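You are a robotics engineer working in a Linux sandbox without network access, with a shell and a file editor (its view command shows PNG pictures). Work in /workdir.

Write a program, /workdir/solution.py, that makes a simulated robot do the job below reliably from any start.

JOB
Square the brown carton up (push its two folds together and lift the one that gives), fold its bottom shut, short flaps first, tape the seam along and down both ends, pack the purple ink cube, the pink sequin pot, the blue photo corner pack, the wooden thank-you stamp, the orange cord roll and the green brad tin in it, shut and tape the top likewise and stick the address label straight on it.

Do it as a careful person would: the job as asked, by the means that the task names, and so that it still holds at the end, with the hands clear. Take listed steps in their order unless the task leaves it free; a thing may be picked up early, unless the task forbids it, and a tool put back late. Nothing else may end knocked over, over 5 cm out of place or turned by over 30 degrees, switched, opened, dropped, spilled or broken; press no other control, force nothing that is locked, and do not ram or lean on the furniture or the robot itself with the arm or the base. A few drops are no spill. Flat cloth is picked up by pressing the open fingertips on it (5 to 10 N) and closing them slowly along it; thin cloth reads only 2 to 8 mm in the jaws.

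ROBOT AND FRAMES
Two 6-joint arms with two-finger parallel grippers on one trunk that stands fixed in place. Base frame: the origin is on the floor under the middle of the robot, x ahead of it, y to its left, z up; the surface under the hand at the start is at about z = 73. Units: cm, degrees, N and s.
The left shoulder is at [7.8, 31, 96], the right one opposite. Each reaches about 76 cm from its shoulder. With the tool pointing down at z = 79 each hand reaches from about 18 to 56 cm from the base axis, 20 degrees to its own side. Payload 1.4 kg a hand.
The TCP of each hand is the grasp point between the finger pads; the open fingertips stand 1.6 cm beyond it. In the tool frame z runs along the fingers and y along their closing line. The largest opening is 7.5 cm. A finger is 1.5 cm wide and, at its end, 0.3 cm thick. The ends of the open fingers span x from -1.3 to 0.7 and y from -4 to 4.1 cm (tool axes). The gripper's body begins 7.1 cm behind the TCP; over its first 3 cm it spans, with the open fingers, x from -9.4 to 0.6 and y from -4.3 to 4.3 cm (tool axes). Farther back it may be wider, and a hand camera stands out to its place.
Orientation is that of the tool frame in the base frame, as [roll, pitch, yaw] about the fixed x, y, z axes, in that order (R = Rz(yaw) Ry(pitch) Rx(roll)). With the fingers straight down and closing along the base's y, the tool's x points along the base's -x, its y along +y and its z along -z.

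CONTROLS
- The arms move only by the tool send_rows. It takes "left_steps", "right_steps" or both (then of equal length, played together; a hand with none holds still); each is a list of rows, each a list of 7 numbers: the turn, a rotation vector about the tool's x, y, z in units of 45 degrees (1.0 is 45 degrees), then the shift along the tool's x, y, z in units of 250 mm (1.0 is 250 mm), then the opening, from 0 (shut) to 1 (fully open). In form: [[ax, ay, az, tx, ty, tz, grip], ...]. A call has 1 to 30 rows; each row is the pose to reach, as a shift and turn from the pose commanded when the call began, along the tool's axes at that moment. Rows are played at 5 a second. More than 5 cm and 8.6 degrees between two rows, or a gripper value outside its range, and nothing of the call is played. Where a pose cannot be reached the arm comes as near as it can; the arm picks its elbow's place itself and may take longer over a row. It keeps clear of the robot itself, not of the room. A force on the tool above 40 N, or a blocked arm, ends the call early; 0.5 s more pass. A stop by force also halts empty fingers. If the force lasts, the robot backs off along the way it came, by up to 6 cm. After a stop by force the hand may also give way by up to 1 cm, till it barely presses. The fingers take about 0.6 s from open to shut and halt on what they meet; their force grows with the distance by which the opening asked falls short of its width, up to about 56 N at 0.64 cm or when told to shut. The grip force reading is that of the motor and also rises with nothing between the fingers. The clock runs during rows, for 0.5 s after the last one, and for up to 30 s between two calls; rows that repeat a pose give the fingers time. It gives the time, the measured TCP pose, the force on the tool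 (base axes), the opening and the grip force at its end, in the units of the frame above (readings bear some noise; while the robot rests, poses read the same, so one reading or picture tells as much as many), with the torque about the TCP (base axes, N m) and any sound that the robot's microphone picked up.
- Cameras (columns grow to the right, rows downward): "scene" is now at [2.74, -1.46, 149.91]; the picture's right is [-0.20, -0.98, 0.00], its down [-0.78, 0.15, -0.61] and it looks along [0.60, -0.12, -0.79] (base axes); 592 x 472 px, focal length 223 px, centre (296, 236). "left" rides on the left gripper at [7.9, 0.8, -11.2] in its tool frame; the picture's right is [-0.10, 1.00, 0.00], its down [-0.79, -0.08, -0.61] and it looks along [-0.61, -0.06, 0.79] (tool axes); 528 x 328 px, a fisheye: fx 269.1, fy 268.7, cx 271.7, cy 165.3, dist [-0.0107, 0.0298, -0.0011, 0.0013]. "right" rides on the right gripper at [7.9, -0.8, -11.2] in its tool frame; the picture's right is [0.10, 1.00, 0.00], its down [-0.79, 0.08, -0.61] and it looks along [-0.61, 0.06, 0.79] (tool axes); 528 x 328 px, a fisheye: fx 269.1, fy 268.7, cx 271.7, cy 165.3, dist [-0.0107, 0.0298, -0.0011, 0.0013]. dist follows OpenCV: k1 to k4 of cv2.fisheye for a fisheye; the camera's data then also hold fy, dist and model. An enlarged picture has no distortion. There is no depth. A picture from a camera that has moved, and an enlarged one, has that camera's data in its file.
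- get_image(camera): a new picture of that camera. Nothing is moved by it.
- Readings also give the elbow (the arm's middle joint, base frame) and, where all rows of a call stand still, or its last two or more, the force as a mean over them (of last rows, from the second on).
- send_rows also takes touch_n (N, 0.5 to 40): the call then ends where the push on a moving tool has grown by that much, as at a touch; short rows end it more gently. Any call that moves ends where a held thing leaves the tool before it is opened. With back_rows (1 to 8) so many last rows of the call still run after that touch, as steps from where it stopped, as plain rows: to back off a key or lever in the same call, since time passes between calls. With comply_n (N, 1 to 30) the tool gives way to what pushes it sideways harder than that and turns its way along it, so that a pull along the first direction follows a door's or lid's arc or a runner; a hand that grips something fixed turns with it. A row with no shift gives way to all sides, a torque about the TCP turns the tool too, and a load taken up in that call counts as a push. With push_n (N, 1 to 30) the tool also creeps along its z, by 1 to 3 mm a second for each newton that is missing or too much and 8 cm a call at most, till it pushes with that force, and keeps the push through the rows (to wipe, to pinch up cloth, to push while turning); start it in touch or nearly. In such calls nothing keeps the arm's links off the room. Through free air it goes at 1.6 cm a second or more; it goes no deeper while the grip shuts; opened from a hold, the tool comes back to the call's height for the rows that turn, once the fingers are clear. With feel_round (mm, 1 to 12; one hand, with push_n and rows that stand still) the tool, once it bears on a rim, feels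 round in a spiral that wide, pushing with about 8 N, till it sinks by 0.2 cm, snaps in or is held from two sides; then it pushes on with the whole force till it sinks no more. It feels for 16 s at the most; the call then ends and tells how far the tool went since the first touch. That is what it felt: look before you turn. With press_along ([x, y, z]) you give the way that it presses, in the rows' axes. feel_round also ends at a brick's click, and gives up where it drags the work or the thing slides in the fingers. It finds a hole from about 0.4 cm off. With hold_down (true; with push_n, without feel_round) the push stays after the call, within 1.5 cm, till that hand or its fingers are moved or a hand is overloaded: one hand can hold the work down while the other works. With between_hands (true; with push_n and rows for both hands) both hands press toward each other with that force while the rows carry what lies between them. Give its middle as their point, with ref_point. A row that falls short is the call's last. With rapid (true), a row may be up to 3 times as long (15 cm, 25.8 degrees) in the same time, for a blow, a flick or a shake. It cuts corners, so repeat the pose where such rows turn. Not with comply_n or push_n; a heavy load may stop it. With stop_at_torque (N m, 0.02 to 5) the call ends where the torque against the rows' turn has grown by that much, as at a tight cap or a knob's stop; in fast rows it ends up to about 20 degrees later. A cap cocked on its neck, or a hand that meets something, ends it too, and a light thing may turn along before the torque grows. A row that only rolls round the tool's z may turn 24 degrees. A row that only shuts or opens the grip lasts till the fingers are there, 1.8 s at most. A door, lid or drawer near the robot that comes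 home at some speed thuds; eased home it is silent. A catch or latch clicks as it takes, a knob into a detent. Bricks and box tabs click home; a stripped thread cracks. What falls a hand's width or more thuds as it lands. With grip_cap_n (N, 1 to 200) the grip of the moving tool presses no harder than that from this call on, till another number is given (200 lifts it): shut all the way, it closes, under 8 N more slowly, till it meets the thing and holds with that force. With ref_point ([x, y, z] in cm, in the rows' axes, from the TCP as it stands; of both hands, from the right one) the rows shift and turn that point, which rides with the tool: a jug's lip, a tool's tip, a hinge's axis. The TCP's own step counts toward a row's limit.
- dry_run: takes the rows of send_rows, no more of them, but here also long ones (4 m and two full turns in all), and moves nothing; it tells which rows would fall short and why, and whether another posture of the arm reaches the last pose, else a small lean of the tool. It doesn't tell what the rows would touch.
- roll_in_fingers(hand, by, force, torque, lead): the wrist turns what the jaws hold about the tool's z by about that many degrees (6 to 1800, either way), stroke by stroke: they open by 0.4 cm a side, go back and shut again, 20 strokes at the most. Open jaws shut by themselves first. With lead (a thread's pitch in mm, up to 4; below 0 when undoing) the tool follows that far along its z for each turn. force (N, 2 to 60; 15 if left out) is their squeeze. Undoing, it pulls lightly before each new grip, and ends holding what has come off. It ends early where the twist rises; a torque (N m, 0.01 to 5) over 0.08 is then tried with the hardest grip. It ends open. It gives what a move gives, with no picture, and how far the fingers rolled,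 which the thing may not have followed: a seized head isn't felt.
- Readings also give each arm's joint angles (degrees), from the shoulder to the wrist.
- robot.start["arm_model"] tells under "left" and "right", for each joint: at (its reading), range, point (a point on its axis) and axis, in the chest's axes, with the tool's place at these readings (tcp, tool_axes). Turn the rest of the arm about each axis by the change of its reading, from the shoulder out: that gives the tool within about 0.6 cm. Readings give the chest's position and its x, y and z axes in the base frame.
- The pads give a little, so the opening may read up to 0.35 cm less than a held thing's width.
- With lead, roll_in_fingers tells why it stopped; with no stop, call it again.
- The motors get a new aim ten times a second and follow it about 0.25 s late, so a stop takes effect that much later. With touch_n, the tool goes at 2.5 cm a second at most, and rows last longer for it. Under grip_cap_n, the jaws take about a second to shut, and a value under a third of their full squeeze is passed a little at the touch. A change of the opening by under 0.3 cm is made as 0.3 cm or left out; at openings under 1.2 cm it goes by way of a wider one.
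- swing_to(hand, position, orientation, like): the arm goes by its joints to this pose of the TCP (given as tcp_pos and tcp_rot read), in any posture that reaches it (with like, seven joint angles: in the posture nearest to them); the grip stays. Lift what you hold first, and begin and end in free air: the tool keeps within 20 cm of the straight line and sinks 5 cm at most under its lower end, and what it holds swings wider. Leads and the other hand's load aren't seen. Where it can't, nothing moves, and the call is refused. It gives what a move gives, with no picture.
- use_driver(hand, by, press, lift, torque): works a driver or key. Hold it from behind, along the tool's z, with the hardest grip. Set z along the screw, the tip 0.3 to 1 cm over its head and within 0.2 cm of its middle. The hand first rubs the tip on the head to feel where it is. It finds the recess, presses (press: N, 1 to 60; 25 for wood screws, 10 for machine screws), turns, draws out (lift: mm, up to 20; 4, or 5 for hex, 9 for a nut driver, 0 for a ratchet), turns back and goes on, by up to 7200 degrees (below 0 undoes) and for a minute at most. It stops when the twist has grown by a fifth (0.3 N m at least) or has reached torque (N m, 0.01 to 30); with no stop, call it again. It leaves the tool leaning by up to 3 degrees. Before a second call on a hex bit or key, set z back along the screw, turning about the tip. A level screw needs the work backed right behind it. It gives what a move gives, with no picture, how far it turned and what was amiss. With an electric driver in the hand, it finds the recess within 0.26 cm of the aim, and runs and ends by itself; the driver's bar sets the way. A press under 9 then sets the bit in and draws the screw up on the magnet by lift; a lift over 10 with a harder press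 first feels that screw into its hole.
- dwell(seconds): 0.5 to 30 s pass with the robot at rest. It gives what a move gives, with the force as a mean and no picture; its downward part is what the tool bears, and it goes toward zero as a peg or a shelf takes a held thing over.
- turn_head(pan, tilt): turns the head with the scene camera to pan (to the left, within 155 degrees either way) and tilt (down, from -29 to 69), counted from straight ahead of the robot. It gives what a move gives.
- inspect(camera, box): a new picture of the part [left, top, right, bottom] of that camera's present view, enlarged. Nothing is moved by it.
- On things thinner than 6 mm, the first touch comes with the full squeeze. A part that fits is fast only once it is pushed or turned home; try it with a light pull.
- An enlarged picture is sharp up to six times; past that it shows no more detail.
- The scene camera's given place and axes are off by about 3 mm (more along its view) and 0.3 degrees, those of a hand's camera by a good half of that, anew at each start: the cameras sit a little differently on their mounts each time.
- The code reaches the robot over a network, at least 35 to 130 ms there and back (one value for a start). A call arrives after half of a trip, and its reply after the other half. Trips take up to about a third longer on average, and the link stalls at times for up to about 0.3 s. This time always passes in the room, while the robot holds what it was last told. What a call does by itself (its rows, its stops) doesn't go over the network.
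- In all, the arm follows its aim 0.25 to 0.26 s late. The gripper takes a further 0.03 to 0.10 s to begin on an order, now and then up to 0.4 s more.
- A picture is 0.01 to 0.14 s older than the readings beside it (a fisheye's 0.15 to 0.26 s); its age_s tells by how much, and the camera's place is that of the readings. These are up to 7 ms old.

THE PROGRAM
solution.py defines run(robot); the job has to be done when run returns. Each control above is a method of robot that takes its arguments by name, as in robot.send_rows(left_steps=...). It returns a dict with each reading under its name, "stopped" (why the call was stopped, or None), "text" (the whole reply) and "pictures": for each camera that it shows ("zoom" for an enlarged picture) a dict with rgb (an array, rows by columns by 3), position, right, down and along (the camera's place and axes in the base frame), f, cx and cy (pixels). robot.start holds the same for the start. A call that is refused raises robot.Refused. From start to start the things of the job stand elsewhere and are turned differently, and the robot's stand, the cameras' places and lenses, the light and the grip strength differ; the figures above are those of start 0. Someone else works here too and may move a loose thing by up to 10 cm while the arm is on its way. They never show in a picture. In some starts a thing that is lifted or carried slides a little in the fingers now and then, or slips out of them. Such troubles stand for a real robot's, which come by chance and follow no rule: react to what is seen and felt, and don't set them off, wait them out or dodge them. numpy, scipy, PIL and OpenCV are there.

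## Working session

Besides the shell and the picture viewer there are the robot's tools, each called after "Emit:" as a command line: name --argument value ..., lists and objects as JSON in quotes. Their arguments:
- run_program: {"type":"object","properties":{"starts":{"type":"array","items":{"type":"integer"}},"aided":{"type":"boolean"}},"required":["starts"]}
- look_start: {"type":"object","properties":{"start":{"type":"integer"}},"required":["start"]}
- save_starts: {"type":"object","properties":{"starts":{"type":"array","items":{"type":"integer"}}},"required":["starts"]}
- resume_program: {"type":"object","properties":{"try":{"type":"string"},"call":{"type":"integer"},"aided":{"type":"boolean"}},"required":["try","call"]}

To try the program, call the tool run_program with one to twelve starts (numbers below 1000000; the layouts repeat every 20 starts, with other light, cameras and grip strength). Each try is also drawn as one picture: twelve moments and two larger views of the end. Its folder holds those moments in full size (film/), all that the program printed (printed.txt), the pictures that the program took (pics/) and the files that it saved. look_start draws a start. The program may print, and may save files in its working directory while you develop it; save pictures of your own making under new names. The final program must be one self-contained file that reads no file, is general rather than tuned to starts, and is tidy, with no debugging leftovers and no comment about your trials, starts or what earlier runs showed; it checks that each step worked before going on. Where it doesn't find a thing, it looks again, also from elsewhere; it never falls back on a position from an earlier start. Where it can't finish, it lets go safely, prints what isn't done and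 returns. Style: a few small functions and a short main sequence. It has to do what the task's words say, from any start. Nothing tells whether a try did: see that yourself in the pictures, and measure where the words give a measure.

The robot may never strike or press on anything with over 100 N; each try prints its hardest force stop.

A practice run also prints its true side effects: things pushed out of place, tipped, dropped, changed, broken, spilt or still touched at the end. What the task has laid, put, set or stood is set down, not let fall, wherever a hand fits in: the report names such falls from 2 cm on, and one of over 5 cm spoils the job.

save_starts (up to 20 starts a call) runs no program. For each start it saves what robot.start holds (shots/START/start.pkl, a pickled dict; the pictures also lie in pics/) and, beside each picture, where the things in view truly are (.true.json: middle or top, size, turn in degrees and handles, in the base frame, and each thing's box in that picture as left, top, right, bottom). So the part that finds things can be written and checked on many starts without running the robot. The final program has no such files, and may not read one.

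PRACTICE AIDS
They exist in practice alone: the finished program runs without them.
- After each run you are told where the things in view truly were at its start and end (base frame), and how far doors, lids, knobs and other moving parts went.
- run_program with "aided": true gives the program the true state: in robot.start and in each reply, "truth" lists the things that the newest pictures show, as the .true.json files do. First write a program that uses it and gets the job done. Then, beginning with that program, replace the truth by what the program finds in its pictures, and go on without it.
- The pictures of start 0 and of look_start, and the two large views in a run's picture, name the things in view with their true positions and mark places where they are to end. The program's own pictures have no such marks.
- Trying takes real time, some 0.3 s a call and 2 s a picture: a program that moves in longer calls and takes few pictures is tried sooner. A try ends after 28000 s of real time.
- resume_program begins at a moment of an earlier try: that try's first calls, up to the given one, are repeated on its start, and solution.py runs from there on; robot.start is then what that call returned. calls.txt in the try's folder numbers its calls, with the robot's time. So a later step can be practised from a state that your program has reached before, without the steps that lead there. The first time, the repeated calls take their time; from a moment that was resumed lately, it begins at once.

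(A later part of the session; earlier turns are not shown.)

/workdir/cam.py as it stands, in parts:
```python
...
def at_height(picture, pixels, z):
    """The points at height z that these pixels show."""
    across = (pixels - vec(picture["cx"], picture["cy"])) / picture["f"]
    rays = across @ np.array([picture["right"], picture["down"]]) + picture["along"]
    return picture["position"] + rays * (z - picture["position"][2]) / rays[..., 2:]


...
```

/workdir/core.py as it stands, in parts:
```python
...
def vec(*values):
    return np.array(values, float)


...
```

```bash
cd /workdir; cat see.py; ls runs | tail -20; ls runs/032_start1; cat runs/032_start1/printed.txt | head -100
```

```text
from cam import *


# ---------------------------------------------------------------- finding things

def shades(picture):
    """Images of log brightness, warmth (red over blue) and greenness."""
    red, green, blue = np.log(cv2.GaussianBlur(picture["rgb"].astype(np.float32), (0, 0), .8) + 4).transpose(2, 0, 1)
    return green, red - blue, green - (red + blue) / 2


def sample(image, pixels):
    return ndimage.map_coordinates(image, np.moveaxis(pixels[..., ::-1], -1, 0), order=1, mode="nearest")


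def search(score, guess, spread, first=4000, rounds=12):
    """The parameters near guess with the best score(parameters, coarseness), and that score."""
    random = np.random.default_rng(0)
    tried = guess + random.uniform(-1, 1, (first, len(guess))) * spread
    for coarseness in np.geomspace(1, .15, rounds):
        scores = score(tried, coarseness)
        best = tried[np.argsort(-scores)[:20]]
        width = np.minimum(best.std(0), np.asarray(spread) * .2) + np.asarray(spread) * .01 * coarseness
        others = best[random.integers(0, 20, 300) * random.integers(0, 2, 300)]
        tried = np.concatenate([best, others + random.normal(size=others.shape) * width * random.random((300, 1)) * 2])
    return best[0], score(best[:1], .5)[0]


def find_rectangle(picture, image, z, half, guess, spread, sides=(0, 1, 2, 3), band=1.6, first=12000):
    """(x, y, yaw) of a level rectangle that is higher in the image than its surroundings by 1, and how well it fits."""
    outward = np.repeat(vec(-X, Y, X, -Y)[list(sides)], 12, 0)
    outline = (outward + np.cross(Z, outward) * np.tile(np.linspace(-.9, .9, 12), len(sides))[:, None]) * (*half, 0)

    def score(poses, coarseness):
        places = np.column_stack([poses[:, :2], np.full(len(poses), z)])[:, None]
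        inner, outer = (sample(image, project(picture, places + (outline + s * band * coarseness * outward)
                                              @ rot(Z, -poses[:, 2]))) for s in (-1, 1))
        return np.tanh(inner - outer).mean(1)

    return search(score, guess, spread, first)


def blobs(mask, least):
    """The pixels (column, row) of each connected part of the mask, the largest first."""
    labels, count = ndimage.label(ndimage.binary_opening(mask))
    sizes = np.bincount(labels.ravel(), minlength=2)[1:]
    return [np.argwhere(labels == i + 1)[:, ::-1].astype(float) for i in np.argsort(-sizes) if sizes[i] >= least]


def find_gun(picture):
    """Origin and axes of the tape gun on the table, from its teal hub and handle."""
    _, warmth, greenness = shades(picture)
    scale = picture["f"] / np.linalg.norm(at_height(picture, vec(296, 236), TABLE) - picture["position"])
    parts = blobs((warmth < -.55) & (greenness > .12), 6 * scale ** 2)
    for handle, hub in itertools.permutations(parts[:5], 2):
        outlines = [cv2.convexHull(at_height(picture, part, z)[:, :2].astype(np.float32))
                    for part, z in ((handle, TABLE + 3.0), (hub, TABLE + 5.4))]
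        (middle, size, _), (centre, width, _) = (cv2.minAreaRect(outline) for outline in outlines)
        span = vec(*centre, 0) - vec(*middle, 0)
        if max(size) > 12 and 5 < min(width) <= max(width) < 9 and 11 < np.linalg.norm(span) < 15:
            axes = rot(Z, heading(span) - 11.4)
            return vec(*centre, TABLE) - axes @ vec(3.7, .85, 0), axes
    raise Failed("the tape gun is not in view")


def find_label(picture, guess, spread):
    """Middle and axes of the label on its feeder; x runs along the label, away from its free end."""
    (x, y, yaw), fit = find_rectangle(picture, shades(picture)[0] / .6, TABLE + 7.5, (5.7, 3.8), guess, spread, band=.9)
    if fit < .55:
        raise Failed("the label is not in view")
    return vec(x, y, TABLE + 7.5), rot(Z, yaw)


class Room:
    """The table and the things round the carton."""

    def __init__(self, picture):
        light, warmth, _ = shades(picture)
        grid = np.stack(np.meshgrid(np.arange(15, 60, .25), np.arange(-70, 30), [TABLE], indexing="ij"), -1)[:, :, 0]
        profile = np.median(sample(light, project(picture, grid)), 1)
        self.edge = 16.3 + np.argmax(profile[4:] - profile[:-4]) / 4
        usual = np.percentile(sample(warmth, project(picture, grid[grid[:, 0, 0] > self.edge])), 40)
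        self.gun = find_gun(picture)
        self.label = find_label(picture, vec(self.edge + 28, 12, 0), (14, 18, 35))
        (x, y, yaw), _ = find_rectangle(picture, -light / .6, TABLE + .8, (7.9, 11.6), vec(self.edge + 13, 16, 0), (12, 18, 35))
        self.tray = block((x, y, TABLE), (7.9, 11.6, 1), rot(Z, yaw))
        coolness = np.maximum(usual + .03 - warmth, 0) / .12
        (x, y, yaw), _ = find_rectangle(picture, coolness, TABLE, (2, 21), vec(self.edge + 42, -18, 0), (12, 22, 30), (0, 0, 0, 1, 3), 1.2)
        self.card = block(vec(x, y, TABLE + 14) + rot(Z, yaw) @ vec(5, 0, 0), (5, 23, 15), rot(Z, yaw) @ rot(Y, 8))
        self.flat = find_rectangle(picture, warmth / .15, TABLE + .9, (12.6, 18.4), vec(self.edge + 18, -24, 0), (14, 18, 45))
        self.packed = False

    def blocks(self):
        """What the arms have to keep clear of, but for the carton."""
        (label, along), (tray, half, across) = self.label, self.tray
        things = [block((self.edge + 50, 0, TABLE - 10), (51, 100, 10)), block((0, 0, 84), (16.5, 45, 5)),
                  block((80, 66, 100), (50, 20, 50)), self.card,
                  block(label + along @ vec(2.6, 0, -3.8), (5.9, 6, 3.8), along), block(label, (5.7, 3.8, .1), along),
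                  self.tray, block(tray, (6.1, 10, 1 if self.packed else 3.4), across)]
        if self.gun:
            origin, axes = self.gun
            things += [block(origin + axes @ vec(3.7, .85, 2.7), (5, 2.1, 2.8), axes @ rot(Z, a)) for a in (0, 45, 90, 135)]
            things += [block(origin + axes @ vec(-8.9, -1.7, 2.9), (6.5, 1.2, 1.7), axes),
                       block(origin + axes @ vec(12, -2.5, 2.8), (4.5, 1.5, 2.8), axes @ rot(Z, -55))]
        return things
022_start1
023_start1
024_start1
025_start1
026_start11
027_start11
028_start0
028_start1
028_start2
028_start3
028_start4
028_start5
028_start6
028_start7
028_start8
028_start9
029_start1
030_start1
031_start1
032_start1
calls.txt
film
film.png
pics
printed.txt
solution.py
[4] easiest left (-3.5, 35, 40, 0) margin 48.0 gap 2.1
[4] easiest right (20, 0) margin 28.0 gap 1.3
[19] left slid 0.3
[20] left down 0.2
[20]  C[41.8, -13.0, 73.2] yaw-107 tilt0 lw=2
[21] lag -0.1 0.7 [ 0.6 -1.1 -1.9]
[22] lag -0.0 0.7 [-0.6 -0.4 -0.1]
[23] lag 0.1 0.7 [ 0.9 -1.1 -0.3]
[24] lag 0.5 0.5 [ 0.7 -2.4 -0.6]
[25] lag 0.9 0.5 [-0.8 -3.4  0.6]
[26] 2.0 81.1 [-2.1 -6.6 -2.1] 74.2
[27] 2.0 81.4 [-2.7 -9.5 -1.5] 75.2
[28] 2.0 81.6 [ -3.8 -10.   -0.5] 76.0
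[29] 2.3 81.9 [ -4.2 -11.1  -0.6] 77.0
[30] 2.3 82.1 [ -3.5 -10.8   0. ] 78.0
[31] 2.3 82.4 [ -4.2 -10.6  -0.3] 78.9
[32] 2.3 82.7 [ -2.9 -10.7   0.6] 79.9
[33] 2.3 82.9 [ -3.5 -10.5   0.6] 80.8
[34] 2.3 83.1 [ -4.  -11.8   2. ] 81.7
[35] 2.3 83.3 [ -3.9 -11.9   1.7] 82.5
[36] 2.3 83.5 [ -3.8 -11.4   2.3] 83.3
[37] 2.3 83.7 [ -4.3 -12.3   2.4] 84.0
[38] 2.3 83.9 [ -5.4 -14.5   2.9] 84.8
[38] span 35.5 [ -5.4 -14.5   2.9]
[39] span 35.4 [ -7.8 -16.2   5.1]
[40] span 30.8 [-2.2 -3.1  0.6]
[41] 66 r [ 33.6 -27.4  86.4] err [-0.5 -1.  -0.4] rerr [-2.6  1.2 -0.6] F [ 0.4 -1.5  1.6] o 7.5
[41]  C[42.4, -11.5, 73.5] yaw-103 tilt2 lw=64
[43] STOPPED stopped in row 1 (left hand): the force on the tool passed its limit at 40 N (the readings are from after the stop); the commanded pose is now the measured one
[43] 98 r [ 34.7 -29.3  88. ] err [ 1.  -0.9  0.4] rerr [-3.1 -2.6 -0.5] F [-1.3 -0.2  3.1] o 7.5
[43]  C[40.9, -20.7, 73.3] yaw-98 tilt1 lw=96 lbf=2
[44] press r [ 34.7 -29.3  87.9] err [ 1.  -0.9  0.7] rerr [-3.1 -2.6 -0.5] F [-1.3  0.1 12.9] o 7.5
[44]  C[40.9, -20.7, 73.3] yaw-98 tilt1 lw=96 lbf=2
[45]  C[40.9, -20.7, 73.2] yaw-98 tilt0 lw=95
[46]  C[40.9, -20.7, 73.2] yaw-98 tilt0 lw=95
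[47] STOPPED stopped in row 9 (right hand): the force on the tool passed its limit at 57 N (the readings are from after the stop); the commanded pose is now the measured one
[48] over r [ 36.9 -21.4  83.4] err [0.1 0.  0. ] rerr [ 0.2 -0.2  0. ] F [-4.2  0.1  9.9] o 7.5
[48]  C[42.6, -21.9, 73.2] yaw-98 tilt0 lw=135
[49] STOPPED stopped in row 3 (right hand): the force on the tool passed its limit at 52 N (the readings are from after the stop); the commanded pose is now the measured one
[49]  C[42.6, -22.0, 73.2] yaw-97 tilt0 lw=135
[51]  C[43.2, -18.6, 74.3] yaw-99 tilt6 lw=112
[51] REACH right 17 29 [ 19.3 -30.6 129.6] [ 158.  -20.   73. -159.  101. -163.]
[53]  C[44.3, -18.3, 73.2] yaw-93 tilt0
```

View /workdir/start0/pics/000_scene.png

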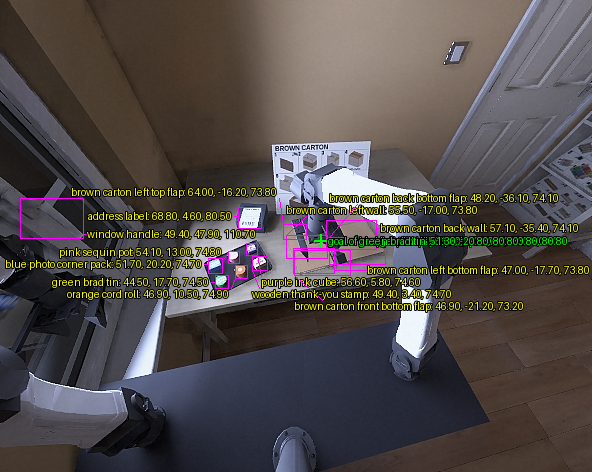

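```bash
cd /workdir; ls runs/001_start0/pics runs/002_start0/pics 2>/dev/null | head -50; ls runs; cat shots/0/pics/000_scene.true.json | head -c 6000
```

```text
002_start1
003_start10
004_start10
005_start16
006_start0
006_start1
006_start2
006_start3
006_start4
006_start5
006_start6
006_start7
006_start8
006_start9
007_start8
008_start8
009_start2
010_start1
011_start11
012_start1
013_start1
014_start1
015_start1
016_start1
017_start1
017_start21
017_start41
018_start1
019_start1
020_start1
021_start1
022_start1
023_start1
024_start1
025_start1
026_start11
027_start11
028_start0
028_start1
028_start2
028_start3
028_start4
028_start5
028_start6
028_start7
028_start8
028_start9
029_start1
030_start1
031_start1
032_start1
{"time_s": 0.0, "things": [{"name": "brown carton", "centre": [55.8, -20.5, 73.2], "size": [22.0, 10.1, 0.4], "yaw": -85.0, "tilt": 0, "foot_top_z": [73.0, 73.3]}, {"name": "purple ink cube", "centre": [56.6, 5.8, 74.6], "size": [3.4, 3.4, 2.4], "yaw": 105.0, "tilt": 0, "foot_top_z": [73.4, 75.8], "box": [246, 243, 257, 255]}, {"name": "brown carton inside", "top": [51.3, -20.8, 80.8], "size": [20.8, 13.8], "yaw": -85.0}, {"name": "pink sequin pot", "centre": [54.1, 13.0, 74.8], "size": [4.0, 4.0, 2.8], "yaw": 110.0, "tilt": 0, "foot_top_z": [73.4, 76.2], "box": [228, 251, 239, 263]}, {"name": "blue photo corner pack", "centre": [51.7, 20.2, 74.7], "size": [4.4, 3.4, 2.6], "yaw": 106.0, "tilt": 0, "foot_top_z": [73.4, 76.0], "box": [208, 258, 222, 273]}, {"name": "wooden thank-you stamp", "centre": [49.4, 3.4, 74.7], "size": [4.6, 3.4, 2.6], "yaw": 111.0, "tilt": 0, "foot_top_z": [73.4, 76.0], "box": [252, 256, 267, 270]}, {"name": "orange cord roll", "centre": [46.9, 10.5, 74.9], "size": [4.0, 3.9, 3.0], "yaw": 107.0, "tilt": 0, "foot_top_z": [73.4, 76.4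], "box": [235, 265, 247, 278]}, {"name": "green brad tin", "centre": [44.5, 17.7, 74.5], "size": [4.2, 4.2, 2.2], "yaw": 112.0, "tilt": 0, "foot_top_z": [73.4, 75.6], "box": [215, 275, 228, 288]}, {"name": "address label", "centre": [68.8, 4.6, 80.5], "size": [7.6, 11.4, 0.0], "yaw": -105.0, "tilt": 0, "foot_top_z": [80.4, 80.6], "box": [238, 207, 261, 228]}, {"name": "brown carton left bottom flap", "centre": [47.0, -17.7, 73.8], "handles": [[44.3, -20.3, 73.9]], "moves": "turns", "axis": [0.08, -1.0, 0.03], "pivot": [50.8, -17.4, 73.8], "now": 0.0, "shut_open": [90.0, 0.0], "box": [293, 248, 334, 273]}, {"name": "brown carton front bottom flap", "centre": [46.9, -21.2, 73.2], "handles": [[43.7, -17.9, 73.2]], "moves": "turns", "axis": [-0.08, 1.0, 0.0], "pivot": [50.7, -20.9, 73.2], "now": 0.0, "shut_open": [90.0, 0.0], "box": [294, 250, 350, 275]}, {"name": "window handle", "centre": [49.4, 47.9, 110.7], "handles": [[49.4, 47.1, 106.8]], "moves": "turns", "axis": [0.0, -1.0, 0.0], "pivot": [49.4, 51.3, 114.8], "now": 0.0, "shut_open": [0.0, 90.0], "box": [20, 198, 83, 238]}, {"name": "brown carton left wall", "centre": [55.5, -17.0, 73.8], "moves": "turns", "axis": [-1.0, -0.08, 0.0], "pivot": [56.1, -24.4, 73.9], "now": 2.0, "shut_open": [90.0, 0.0], "box": [286, 235, 327, 258]}, {"name": "brown carton back bottom flap", "centre": [48.2, -36.1, 74.1], "handles": [[45.5, -39.9, 74.1]], "moves": "turns", "axis": [0.08, -1.0, 0.0], "pivot": [52.0, -35.8, 74.1], "now": 0.0, "shut_open": [90.0, 0.0], "box": [329, 237, 385, 264]}, {"name": "brown carton left top flap", "centre": [64.0, -16.2, 73.8], "handles": [[66.9, -16.0, 73.8]], "moves": "turns", "axis": [-0.08, 1.0, -0.03], "pivot": [60.2, -16.6, 73.8], "now": 0.0, "shut_open": [90.0, 0.0], "box": [283, 224, 306, 239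]}, {"name": "brown carton back wall", "centre": [57.1, -35.4, 74.1], "moves": "turns", "axis": [-1.0, -0.08, 0.0], "pivot": [58.0, -46.4, 73.9], "now": 178.0, "shut_open": [90.0, 0.0], "box": [326, 220, 376, 249]}]}
```

View /workdir/runs/032_start1/film.png

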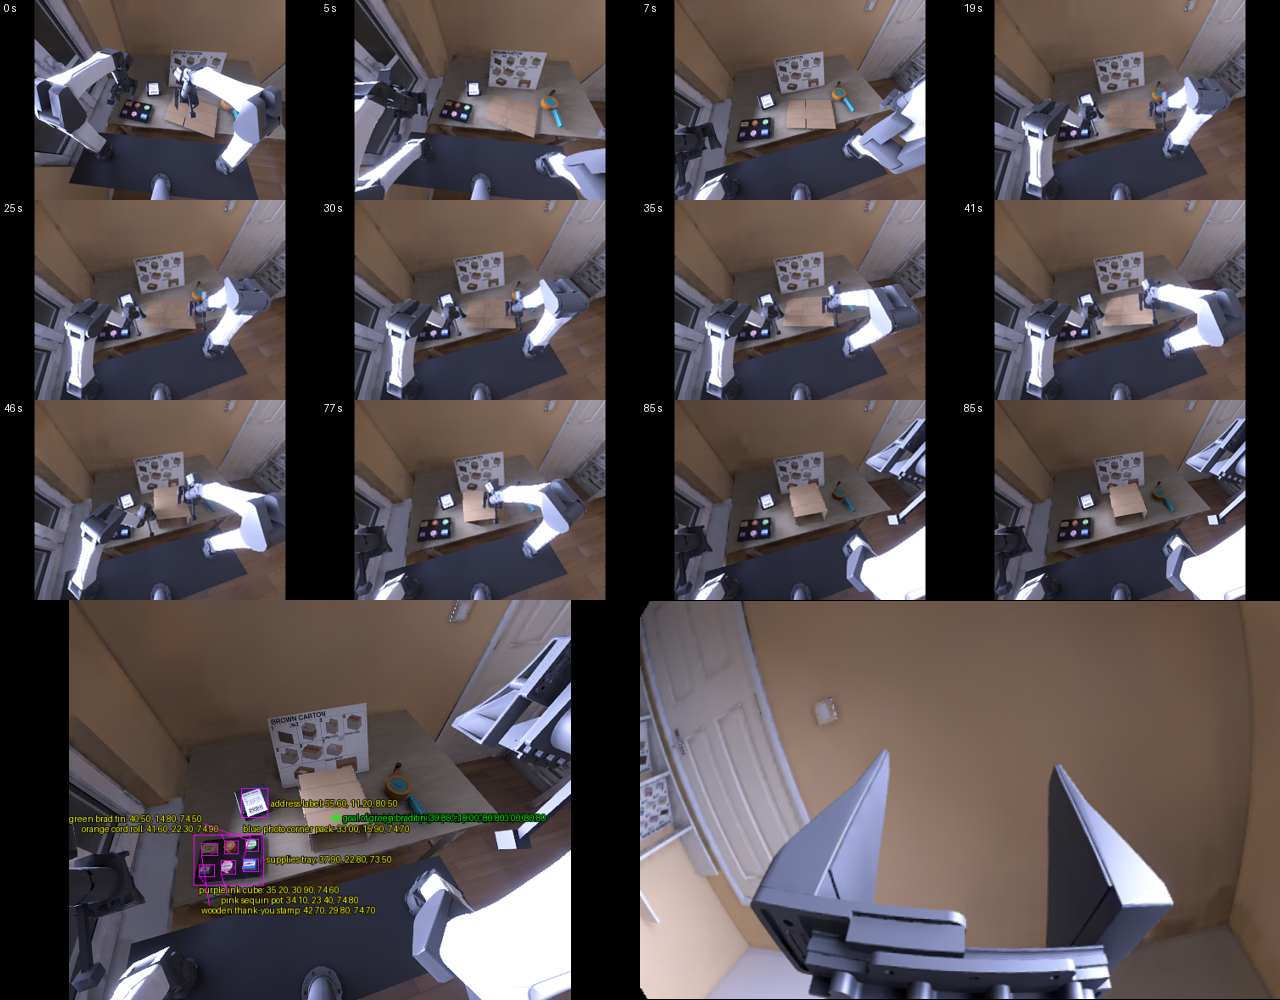

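```bash
cd /workdir; ls pics runs/002_start1/pics runs/003_start10/pics runs/004_start10/pics | head -80; tail -20 runs/032_start1/calls.txt
```

```text
pics:
all0.png
all1.png
m.png
m2.png

runs/002_start1/pics:
000_left.json
000_left.png
000_right.json
000_right.png
000_scene.json
000_scene.png

runs/003_start10/pics:
000_left.json
000_left.png
000_right.json
000_right.png
000_scene.json
000_scene.png

runs/004_start10/pics:
000_left.json
000_left.png
000_right.json
000_right.png
000_scene.json
000_scene.png
003_scene.json
003_scene.png
004_zoom.json
004_zoom.png
005_zoom.json
005_zoom.png
006_zoom.json
006_zoom.png
007_zoom.json
007_zoom.png
008_zoom.json
008_zoom.png
009_zoom.json
009_zoom.png
010_zoom.json
010_zoom.png
011_zoom.json
011_zoom.png
012_zoom.json
012_zoom.png
34 36.8 s send_rows
35 37.6 s send_rows
36 38.3 s send_rows
37 39.1 s send_rows
38 39.9 s send_rows
39 40.8 s send_rows
40 41.8 s send_rows
41 42.8 s send_rows
42 44.9 s send_rows
43 46.0 s send_rows
44 46.8 s send_rows
45 48.3 s send_rows
46 53.9 s send_rows
47 56.4 s send_rows
48 77.0 s dwell
49 78.3 s send_rows
50 79.5 s send_rows
51 80.4 s send_rows
52 84.9 s send_rows
53 84.9 s inspect
```

```bash
cd /workdir; cat mont.py; python3 mont.py pics/m.png 3 0.8 runs/004_start10/pics/*zoom.png
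```

```text
import sys, numpy as np
from PIL import Image, ImageDraw
out=sys.argv[1]; cols=int(sys.argv[2]); sc=float(sys.argv[3]); fs=sys.argv[4:]
ims=[Image.open(f).convert('RGB') for f in fs]
ims=[i.resize((int(i.width*sc),int(i.height*sc)),Image.LANCZOS) for i in ims]
w=max(i.width for i in ims); h=max(i.height for i in ims)
rows=(len(ims)+cols-1)//cols
M=Image.new('RGB',(w*cols,h*rows))
for k,i in enumerate(ims):
    ImageDraw.Draw(i).text((3,3),fs[k].split('/')[-1][:-4],fill=(0,255,0))
    M.paste(i,(k%cols*w,k//cols*h))
M.save(out)
```

View /workdir/pics/m.png

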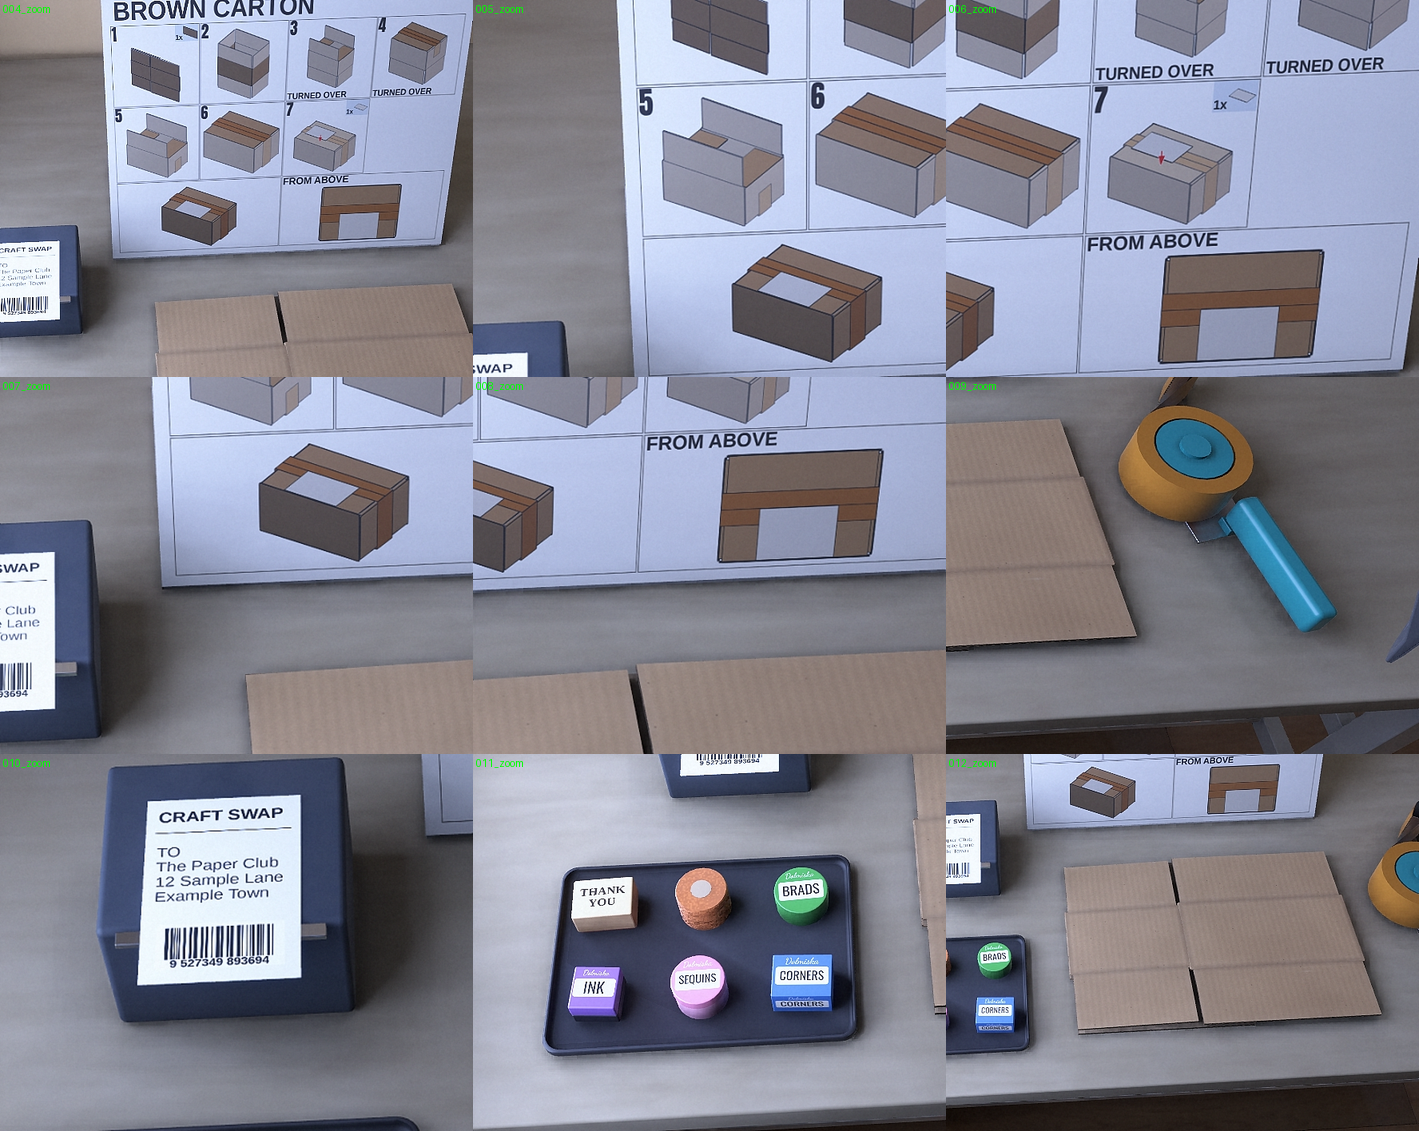

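```bash
cd /workdir; ls runs/032_start1/pics; cat base.py | sed -n 1,146p | head -20; cat e12.py; cat g5.py; cat g3.py
```

```text
000_left.json
000_left.png
000_right.json
000_right.png
000_scene.json
000_scene.png
004_scene.json
004_scene.png
005_zoom.json
005_zoom.png
064_zoom.json
064_zoom.png
import numpy as np, json
import cv2
from scipy.spatial.transform import Rotation as Rot
np.set_printoptions(precision=2, suppress=True, linewidth=160)
def Rm(rpy): return Rot.from_euler('xyz', rpy, degrees=True).as_matrix()
def rpy(R): return Rot.from_matrix(R).as_euler('xyz', degrees=True)
def unit(v): v=np.asarray(v,float); return v/np.linalg.norm(v)
def rot(axis,deg): return Rot.from_rotvec(unit(axis)*np.radians(deg)).as_matrix()
def frame(z, x):
    z=unit(z); x=np.asarray(x,float); x=unit(x-z*(x@z)); return np.column_stack([x,np.cross(z,x),z])
LIM=np.array([[-148,173],[-88,118],[2,175],[-88,88],[2,178],[-118,118]],float)
def fk(hand,q,full=False):
    s=1 if hand=='right' else -1
    pts=[(6,-30*s,96),(8,-30*s,96),(8,-30*s,122.4),(32.5,-30*s,128.4),(39.9,-30*s,128.4),(43.43,-30*s,128.4)]
    axs=[(0,0,s),(0,1,0),(0,1,0),(0,1,0),(0,0,-s),(s,0,0)]
    q0=[0,0,90,0,90,0]
    R=np.eye(3); t=np.zeros(3); P=[]; A=[]
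    for p,a,qq,z in zip(pts,axs,q,q0):
        p=np.array(p,float); P.append(R@p+t); A.append(R@np.array(a,float))
        Ri=rot(a,qq-z); t=R@(p-Ri@p)+t; R=R@Ri
from dev import *
from col import *
def run(robot):
    b=Bot(robot)
    b.rows({h:jpath(h,b.cmd[h],PARK[h],1) for h in PARK})
    b.call('turn_head',pan=-30,tilt=55)
    b.pic(); T=truth(b); t=T['teal tape gun']; G=rot((0,0,1),t['yaw']); g0=np.array([*t['centre'][:2],73])
    Rg=rot((0,1,0),-18)@DOWN@rot((0,0,1),180); pg=np.array([-6,-1.7,2.8])
    R=rot((0,0,1),17)@G@Rg; p=g0+G@pg
    b.rows({'right':route(b,'right',p-R[:,2]*6,R,.7,88)})
    b.move('right',p,step=1.5)
    b.move('right',g=0,n=5)
    b.move('right',p+[0,0,10],step=2)
    def pose(c,Gw,F=(0,0,0)):
        p,R=c+Gw@(pg-ROLLER),Gw@Rg
        p1,R1=loaded('right',p,R,(0,0,4.2),Rg.T@([1.5,0,2.5]-pg)); p2,R2=loaded('right',p,R,F,Rg.T@(ROLLER-pg))
        return p1+p2-p,R1@R.T@R2
    def roller():
        p,R=b.pose('right'); return p+R@Rg.T@(ROLLER-pg)
    def rep(tag):
        t=truth(b).get('brown carton back wall',{})
        print(tag,'roller',roller(),'F',b.last['right_contact_force'],t.get('centre'),extra(b.last))
    def look():
        v=b.pic('left'); b.zoom(roller()+[0,-3,1],75,v,'left')
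    mv=(0,1,0); Gw=gunR(mv,-10); c=np.array([42,-34,75.55])
    L=aim('left',np.array([26,4,90.]),c+[0,10,6],(0,0,-1)); print(ik('left',*L),L[0])
    b.rows({'right':route(b,'right',*pose(c+[0,0,4],Gw),0,98),'left':route(b,'left',*L,1,95)}); rep('above')
    b.move('right',*pose(c,Gw),step=1); rep(0); look()
    b.move('right',*pose(c,Gw,(0,0,-6)),step=1); rep('press'); look()
    for x in (3,6,10):
        b.move('right',*pose(c+[0,x,0],Gw,(0,0,-6)),step=1); rep(f'x{x}')
    look()
    b.move('right',*pose(c+[0,12,1.5],Gw),step=1); rep('up')
    b.move('right',*pose(c+[0,15,4],Gw),step=1); rep('up'); look()
    for g in (10,30,45,60,75):
        b.move('right',*pose(c+[0,15,4+max(0,g-40)*.12],gunR(mv,g)),step=2); rep(g)
        if g in(30,60,75): look()
    b.move('right',*pose(c+[0,15,12],gunR(mv,40)),step=2); rep('away'); look()
    print(list(truth(b)))
from col import *
import itertools
def cone(hand,c,beta,cam):
    s=1 if hand=='right' else -1; c,beta=np.radians([c,beta])
    d=np.array([np.cos(beta),0,-np.sin(beta)]); z=s*np.cos(c)*np.array([0,1,0])+np.sin(c)*d
    return frame(z,cam*np.array([0,s,0]))
for xw,yw in itertools.product((36,45),(-21,-16)):
  for hand in ('right','left'):
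    s=1 if hand=='right' else -1; res=[]
    for c,b0,cam,yaw in itertools.product((25,30,35,40,45,50),range(-10,51,10),(1,-1),(0,)):
        m=99;cl=99
        for h0,h1 in ((9,12.5),(12.5,7.9),(9,6.5)):
            t=np.linspace(0,1,7); z=73+h0+(h1-h0)*t+5*np.sin(np.pi*t)
            R=np.array([cone(hand,c,b0+90*x,cam) for x in t]); p=np.stack([xw+0*z,yw-s*11.4+0*z,z],-1)-R@[-.3,0,1.6]
            mm,pts,rad=body(hand,p,R,.75); m=min(m,mm.min())
            obs=[TABLE,box((xw,yw,90),np.eye(3),(13,10.4,20)),box((xw+5,20,73),np.eye(3),(16,20,3.6)),box((xw+17,12,73),np.eye(3),(10,9,8))]
            cl=min(cl,*[gap(pts,rad,o).min() for o in obs])
        res.append((min(m,20)+10*min(cl,1.2),c,b0,cam,round(m),round(cl,1)))
    print(xw,yw,hand,[x[1:] for x in sorted(res,reverse=True)[:4]])
from col import *
DOWN=Rm([180,0,180]); ROLLER=np.array([14.1,-5,2.85])
def gunR(move,gamma):
    m=unit(move); g=np.radians(gamma); dn=np.array([0,0,-1.])
    x=dn*np.cos(g)+m*np.sin(g); y=dn*np.sin(g)-m*np.cos(g)
    return np.column_stack([x,y,np.cross(x,y)])
pg=np.array([-5.5,-1.7,2.8])
res=[]
for flip in (0,1):
  for tilt in range(-40,51,10):
    if flip and tilt>39: tilt=39
    Rg=rot((0,1,0),-tilt)@DOWN@rot((0,0,1),180*flip)
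    for az in range(0,360,15):
      m=np.array([np.cos(np.radians(az)),np.sin(np.radians(az)),0])
      cs=np.array([(x,y,0) for x in (35,40,45,50,55) for y in (-30,-25,-20,-15,-10)],float)
      out=[]
      for H in (11,18.3):
        def M(s,z,g):
            G=gunR(m,g); return ikv('right',cs+m*s+[0,0,73+z]+G@(pg-ROLLER),np.broadcast_to(G@Rg,(len(cs),3,3)))[1]
        a=np.max([np.minimum(M(-12.6,H-6,g),M(-12,H+1,g)) for g in (0,15,30)],0)
        t=np.max([M(0,H+1,g) for g in (-60,-45,-30,-15,0,15,30)],0)
        f=np.minimum(np.minimum(M(12,H+1,-55),M(12.6,H-6,-55)),M(12.6,H-6,-25))
        out.append(np.minimum(np.minimum(a,t),f))
      res.append((flip,tilt,az,np.array(out).reshape(2,5,5)))
for flip in (0,1):
    r=sorted([x for x in res if x[0]==flip],key=lambda x:-x[3].max(-1).min(0)[1:].min())[:8]
    for x in r: print(x[:3],'by x: top',x[3][0].max(-1).round(0),'y',x[3][0].argmax(-1)*5-30,'bottom',x[3][1].max(-1).round(0),x[3][1].argmax(-1)*5-30)
```

View /workdir/runs/032_start1/pics/064_zoom.png

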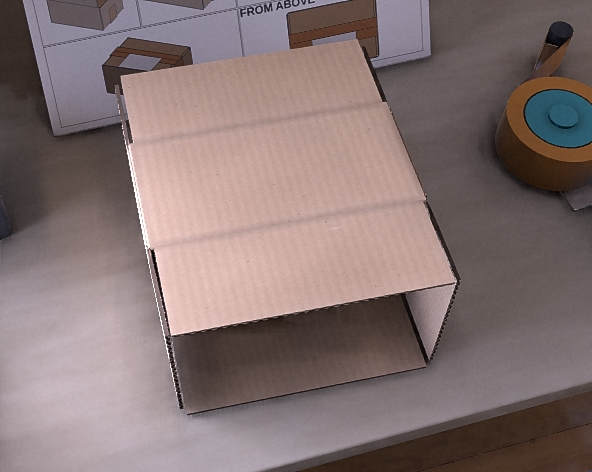

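```bash
cd /workdir; python3 -c "
from cam import *
import json
p={k:(np.array(v) if isinstance(v,list) else v) for k,v in json.load(open('runs/032_start1/pics/064_zoom.json')).items()}
print(p.keys())
a=at_height(p,vec((188,413),(428,367)),73.3); print(a)
for z in (87.5,88,88.5):
  b=at_height(p,vec((172,333),(458,280)),z); print(z,b,np.linalg.norm(b[0]-b[1]),(b-a).mean(0))
"; cat col.py dev.py
```

```text
dict_keys(['position', 'right', 'down', 'along', 'f', 'cx', 'cy', 'age_s'])
[[ 31.62859956  -7.27379632  73.3       ]
 [ 30.22477303 -28.74233685  73.3       ]]
87.5 [[ 32.4255291   -6.62452371  87.5       ]
 [ 31.07384389 -28.69727685  87.5       ]] 22.114101470339214 [ 0.8230002   0.34716631 14.2       ]
88 [[ 32.18338014  -6.58629842  88.        ]
 [ 30.84258508 -28.48121757  88.        ]] 21.93593436213474 [ 0.58629631  0.47430859 14.7       ]
88.5 [[ 31.94123118  -6.54807312  88.5       ]
 [ 30.61132626 -28.2651583   88.5       ]] 21.75776725393027 [ 0.34959243  0.60145088 15.2       ]
from base import *
def ikv(hand,p,R):
    """Vectorised inverse kinematics: joint angles, margin to the limits (deg) and arm spheres."""
    s=1 if hand=='right' else -1
    base=np.array([6,-30*s,96.])
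    W=p+R@np.array([-4.4,0,-16.63]); w=W-base
    a1=np.arctan2(w[...,1],w[...,0]); o=np.zeros_like(a1)
    er=np.stack([np.cos(a1),np.sin(a1),o],-1); et=np.stack([-np.sin(a1),np.cos(a1),o],-1); ez=np.array([0,0,1.])
    dot=lambda a,b:(a*b).sum(-1)
    z=R[...,2]
    b=np.arcsin(np.clip(dot(z,et),-1,1)); pit=np.arctan2(-z[...,2],dot(z,er))
    n5=np.sin(pit)[...,None]*er+np.cos(pit)[...,None]*ez
    roll=np.arctan2(dot(R[...,1],n5),-dot(R[...,0],n5))
    r=np.hypot(w[...,0],w[...,1])-2-7.4*np.cos(pit); h=w[...,2]+7.4*np.sin(pit)
    L1,L2=26.4,25.224; d=np.hypot(r,h)
    el=np.arctan2(h,r)+np.arccos(np.clip((d*d+L1*L1-L2*L2)/(2*d*L1),-1,1))
    f=np.arctan2(h-L1*np.sin(el),r-L1*np.cos(el))
    q2=90-np.degrees(el); q3=103.76-np.degrees(f)-q2
    q=np.stack([s*np.degrees(a1),q2,q3,(np.degrees(pit)-q2-q3+270)%360-180,90-s*np.degrees(b),s*np.degrees(roll)],-1)
    m=np.minimum(np.minimum(q-LIM[:,0],LIM[:,1]-q).min(-1),(51.2-d)*10)
    S=base+2*er; J=S+r[...,None]*er+h[...,None]*ez; E=S+L1*(np.cos(el)[...,None]*er+np.sin(el)[...,None]*ez)
    E2=E+5*(np.cos(f+1.33)[...,None]*er+np.sin(f+1.33)[...,None]*ez)
    pts=np.stack([W,W+5.5*n5,J,(J+W+5*n5)/2,J*.75+E2*.25,(J+E2)/2,J*.25+E2*.75,(E+E2)/2,E*.7+S*.3,E*.35+S*.65],-2)
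    return q,m,pts
ARM_R=np.array([3.3,4.2,4.5,4,4,4.2,4.5,6,4.5,4.5])
def hand_spheres(g):
    h=g*3.75; S=[(-4.4,0,-10,3.1),(-4.4,0,-13,3.1),(-8.2,0,-9.3,1.7),(8,0,-11.7,2),(4.5,0,-11.7,.7),(1,0,-11.7,.7)]
    S+=[(x,y,-7,1.3) for x in (-8.4,-4.4,-.6) for y in (-3.1,0,3.1)]
    for s in (1,-1):
        S+=[(x,s*(h+1.3),-5.8,1.3) for x in (-8.3,-4.4,-.7)]+[(-4.6,s*(h+.8),-3.6,.9),(-.4,s*(h+.9),-3.3,.9),(-2.6,s*(h+.5),-1.5,.6),(-.1,s*(h+.5),-1.5,.6)]
    return np.array(S)
def body(hand,p,R,g):
    q,m,pts=ikv(hand,p,R); S=hand_spheres(g)
    return m,np.concatenate([p[...,None,:]+np.einsum('...ij,kj->...ki',R,S[:,:3]),pts],-2),np.concatenate([S[:,3],ARM_R])
def box(c,R,half): return (np.array(c,float),np.array(R),np.array(half,float))
def gap(pts,rad,b):
    d=np.abs((pts-b[0])@b[1])-b[2]
    return (np.linalg.norm(np.maximum(d,0),axis=-1)+np.minimum(d.max(-1),0)-rad).min(-1)
TABLE=box((50,0,63),np.eye(3),(100,100,10))
def gun_boxes(c,yaw):
    R=rot((0,0,1),yaw); o=np.array([c[0],c[1],73.])
    return [box(o+R@[3.7,.85,2.9],R@rot((0,0,1),a),(5.4,2.3,2.9)) for a in (0,45,90,135)]+[box(o+R@[-8.9,-1.7,2.9],R,(6.5,1.2,1.7)),box(o+R@[12,-2.5,2.8],R@rot((0,0,1),-55),(4.5,1.5,2.8))]
def world(T):
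    O={'table':[TABLE]}
    if 'address label' in T:
        t=T['address label']; R=rot((0,0,1),t['yaw']+90); c=np.array(t['centre'])
        O['feeder']=[box(c+R@[2.6,0,-3.8],R,(5.9,6,3.8)),box(c,R,(5.7,3.8,.1))]
    O['items']=[box(T[k]['centre'],rot((0,0,1),T[k]['yaw']),np.array(T[k]['size'])/2) for k in T if k.split()[0] in ('purple','pink','blue','wooden','orange','green')]
    if 'teal tape gun' in T: O['gun']=gun_boxes(T['teal tape gun']['centre'],T['teal tape gun']['yaw'])
    return O
def report(hand,path,O):
    p=np.array([x[0] for x in path]); R=np.array([x[1] for x in path]); m,pts,rad=body(hand,p,R,max(x[2] for x in path))
    return f'{hand} margin {m.min():.0f} '+' '.join(f'{k}:{min(gap(pts,rad,b).min() for b in v):.1f}' for k,v in O.items() if v)
def best(hand,tips,Rs,g,obst,cost=0,offset=(-.3,0,1.6),want=1.5):
    """tips (n,3); Rs (k,n or 1,3,3) candidates; returns the index of the best."""
    Rs=np.broadcast_to(Rs,(len(Rs),len(tips),3,3)); p=np.array(tips)-Rs@np.array(offset)
    m,pts,rad=body(hand,p,Rs,g); m=m.min(-1)
    c=np.min([gap(pts,rad,b).min(-1) for b in obst],0)
    sc=cost+np.maximum(0,12-m)*3+np.maximum(0,3-m)*100+np.maximum(0,want-c)*40+np.maximum(0,.3-c)*200
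    i=int(np.argmin(sc)); return i,m[i],c[i]
def grid(hand,p,pitch=range(-20,81,10),side=range(-60,61,10),roll=range(-105,106,15)):
    az=np.degrees(np.arctan2(p[1]-(30 if hand=='left' else -30),p[0]-6))
    A=np.array([(a,b,c) for a in pitch for b in side for c in roll],float)
    return rot((0,0,1),az)@Rot.from_euler('YX',A[:,:2]*[-1,1],degrees=True).as_matrix()@Rm([180,0,180])@Rot.from_euler('z',A[:,2],degrees=True).as_matrix()
def angle(a,b): return np.degrees(np.arccos(np.clip((a*np.array(b)).sum(-1),-1,1)))
def jpath(hand,a,b,g,speed=1.0):
    qa=ikv(hand,*a)[0]; qb=ikv(hand,*b)[0]
    t=np.linspace(0,1,25); P=[fk(hand,qa+(qb-qa)*s) for s in t]
    d=max(max(np.linalg.norm(P[i+1][0]-P[i][0])/4.2,np.degrees(Rot.from_matrix(P[i][1].T@P[i+1][1]).magnitude())/7.5) for i in range(24))*24
    n=int(np.ceil(d/speed))+1
    return [(*fk(hand,qa+(qb-qa)*s),g) for s in np.arange(1,n)/n]+[(b[0],b[1],g)]
def raised(hand,p,R,z):
    """the pose lifted to height z, leaning forward as far as the wrist needs."""
    p2=np.array([p[0],p[1],max(p[2],z)]); az=np.arctan2(p[1]-(30 if hand=='left' else -30),p[0]-6)
    ax=np.array([np.sin(az),-np.cos(az),0]); m0=min(4,ikv(hand,p,R)[1])
    for a in range(0,80,4):
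        R2=rot(ax,a)@R
        if ikv(hand,p2,R2)[1]>=m0-.01: break
    return p2,R2
def route(b,hand,p,R,g,z,last=2.0):
    p=np.array(p,float); a=raised(hand,*b.cmd[hand],z); e=raised(hand,p,R,z)
    return b.line(hand,*a,step=4)+jpath(hand,a,e,g)+b.line(hand,p,R,g,step=last,start=(*e,g))
PARK={'right':fk('right',[-65,-20,110,70,90,0]),'left':fk('left',[-15,-35,125,80,90,0])}
from base import *
DOWN=Rm([180,0,180])
def truth(b,r=None):
    return {t['name']:t for t in ((r or b.last).get('truth') or [])}
def state(b,tag='',r=None):
    T=truth(b,r); s=[]
    for k,t in T.items():
        if 'carton' in k:
            n=''.join(w[0] for w in k.split()[2:]) or 'C'
            if n=='i': s.append(f"in{t['top']},{t['yaw']}")
            elif 'now' in t: s.append(f"{n}={t['now']:.0f}")
            else: s.append(f"C{t['centre']} yaw{t['yaw']} tilt{t['tilt']}")
        elif 'gun' in k or 'tape' in k: s.append(f"{k}{t.get('centre')} yaw{t.get('yaw')} tilt{t.get('tilt')}")
    print(f'[{b.n}]',tag,' '.join(s))
def snap(b,P,half=70,tag=''):
    if getattr(b,'view',None) is None: b.view=b.pic()
    z=b.zoom(P,half*b.view['f']/250,b.view); state(b,tag); return z
TIP=np.array([-.3,0,1.6])
def natural(h,p,pitch,side=0,roll=0):
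    """tool leaning forward by pitch in the arm's plane, sideways (to the left) by side, rolled about its z."""
    az=np.degrees(np.arctan2(p[1]-(30 if h=='left' else -30),p[0]-6))
    return rot((0,0,1),az)@rot((0,1,0),-pitch)@rot((1,0,0),side)@DOWN@rot((0,0,1),roll)
def carton_frame(b):
    t=truth(b)['brown carton inside']; C=rot((0,0,1),t['yaw']+90); O=np.array(t['top'])+C@[4.5,0,0]; O[2]=73
    return C,(lambda *p: O+C@np.array(p,float))
import os,re
def variant(): return int(re.findall(r'start(\d+)',os.getcwd())[-1])//20
def lw(b):
    T=truth(b)
    if 'brown carton left wall' in T: return T['brown carton left wall']['now']
    if 'brown carton right wall' in T: return T['brown carton right wall']['now']
    return 180-T['brown carton back wall']['now']
ROLLER=np.array([14.1,-5,2.85])
def gunR(move,gamma):
    """gun frame for travel along `move` on a level top; gamma: x_g from straight down toward the travel"""
    m=unit(move); g=np.radians(gamma); dn=np.array([0,0,-1.])
    x=dn*np.cos(g)+m*np.sin(g); y=dn*np.sin(g)-m*np.cos(g)
    return np.column_stack([x,y,np.cross(x,y)])
def extra(r):
    return [l for l in r['text'].split('\n') if not re.match(r'(time_s|left|right|chest|head pan|truth|\s*$|\s*[\[{])',l)]
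```

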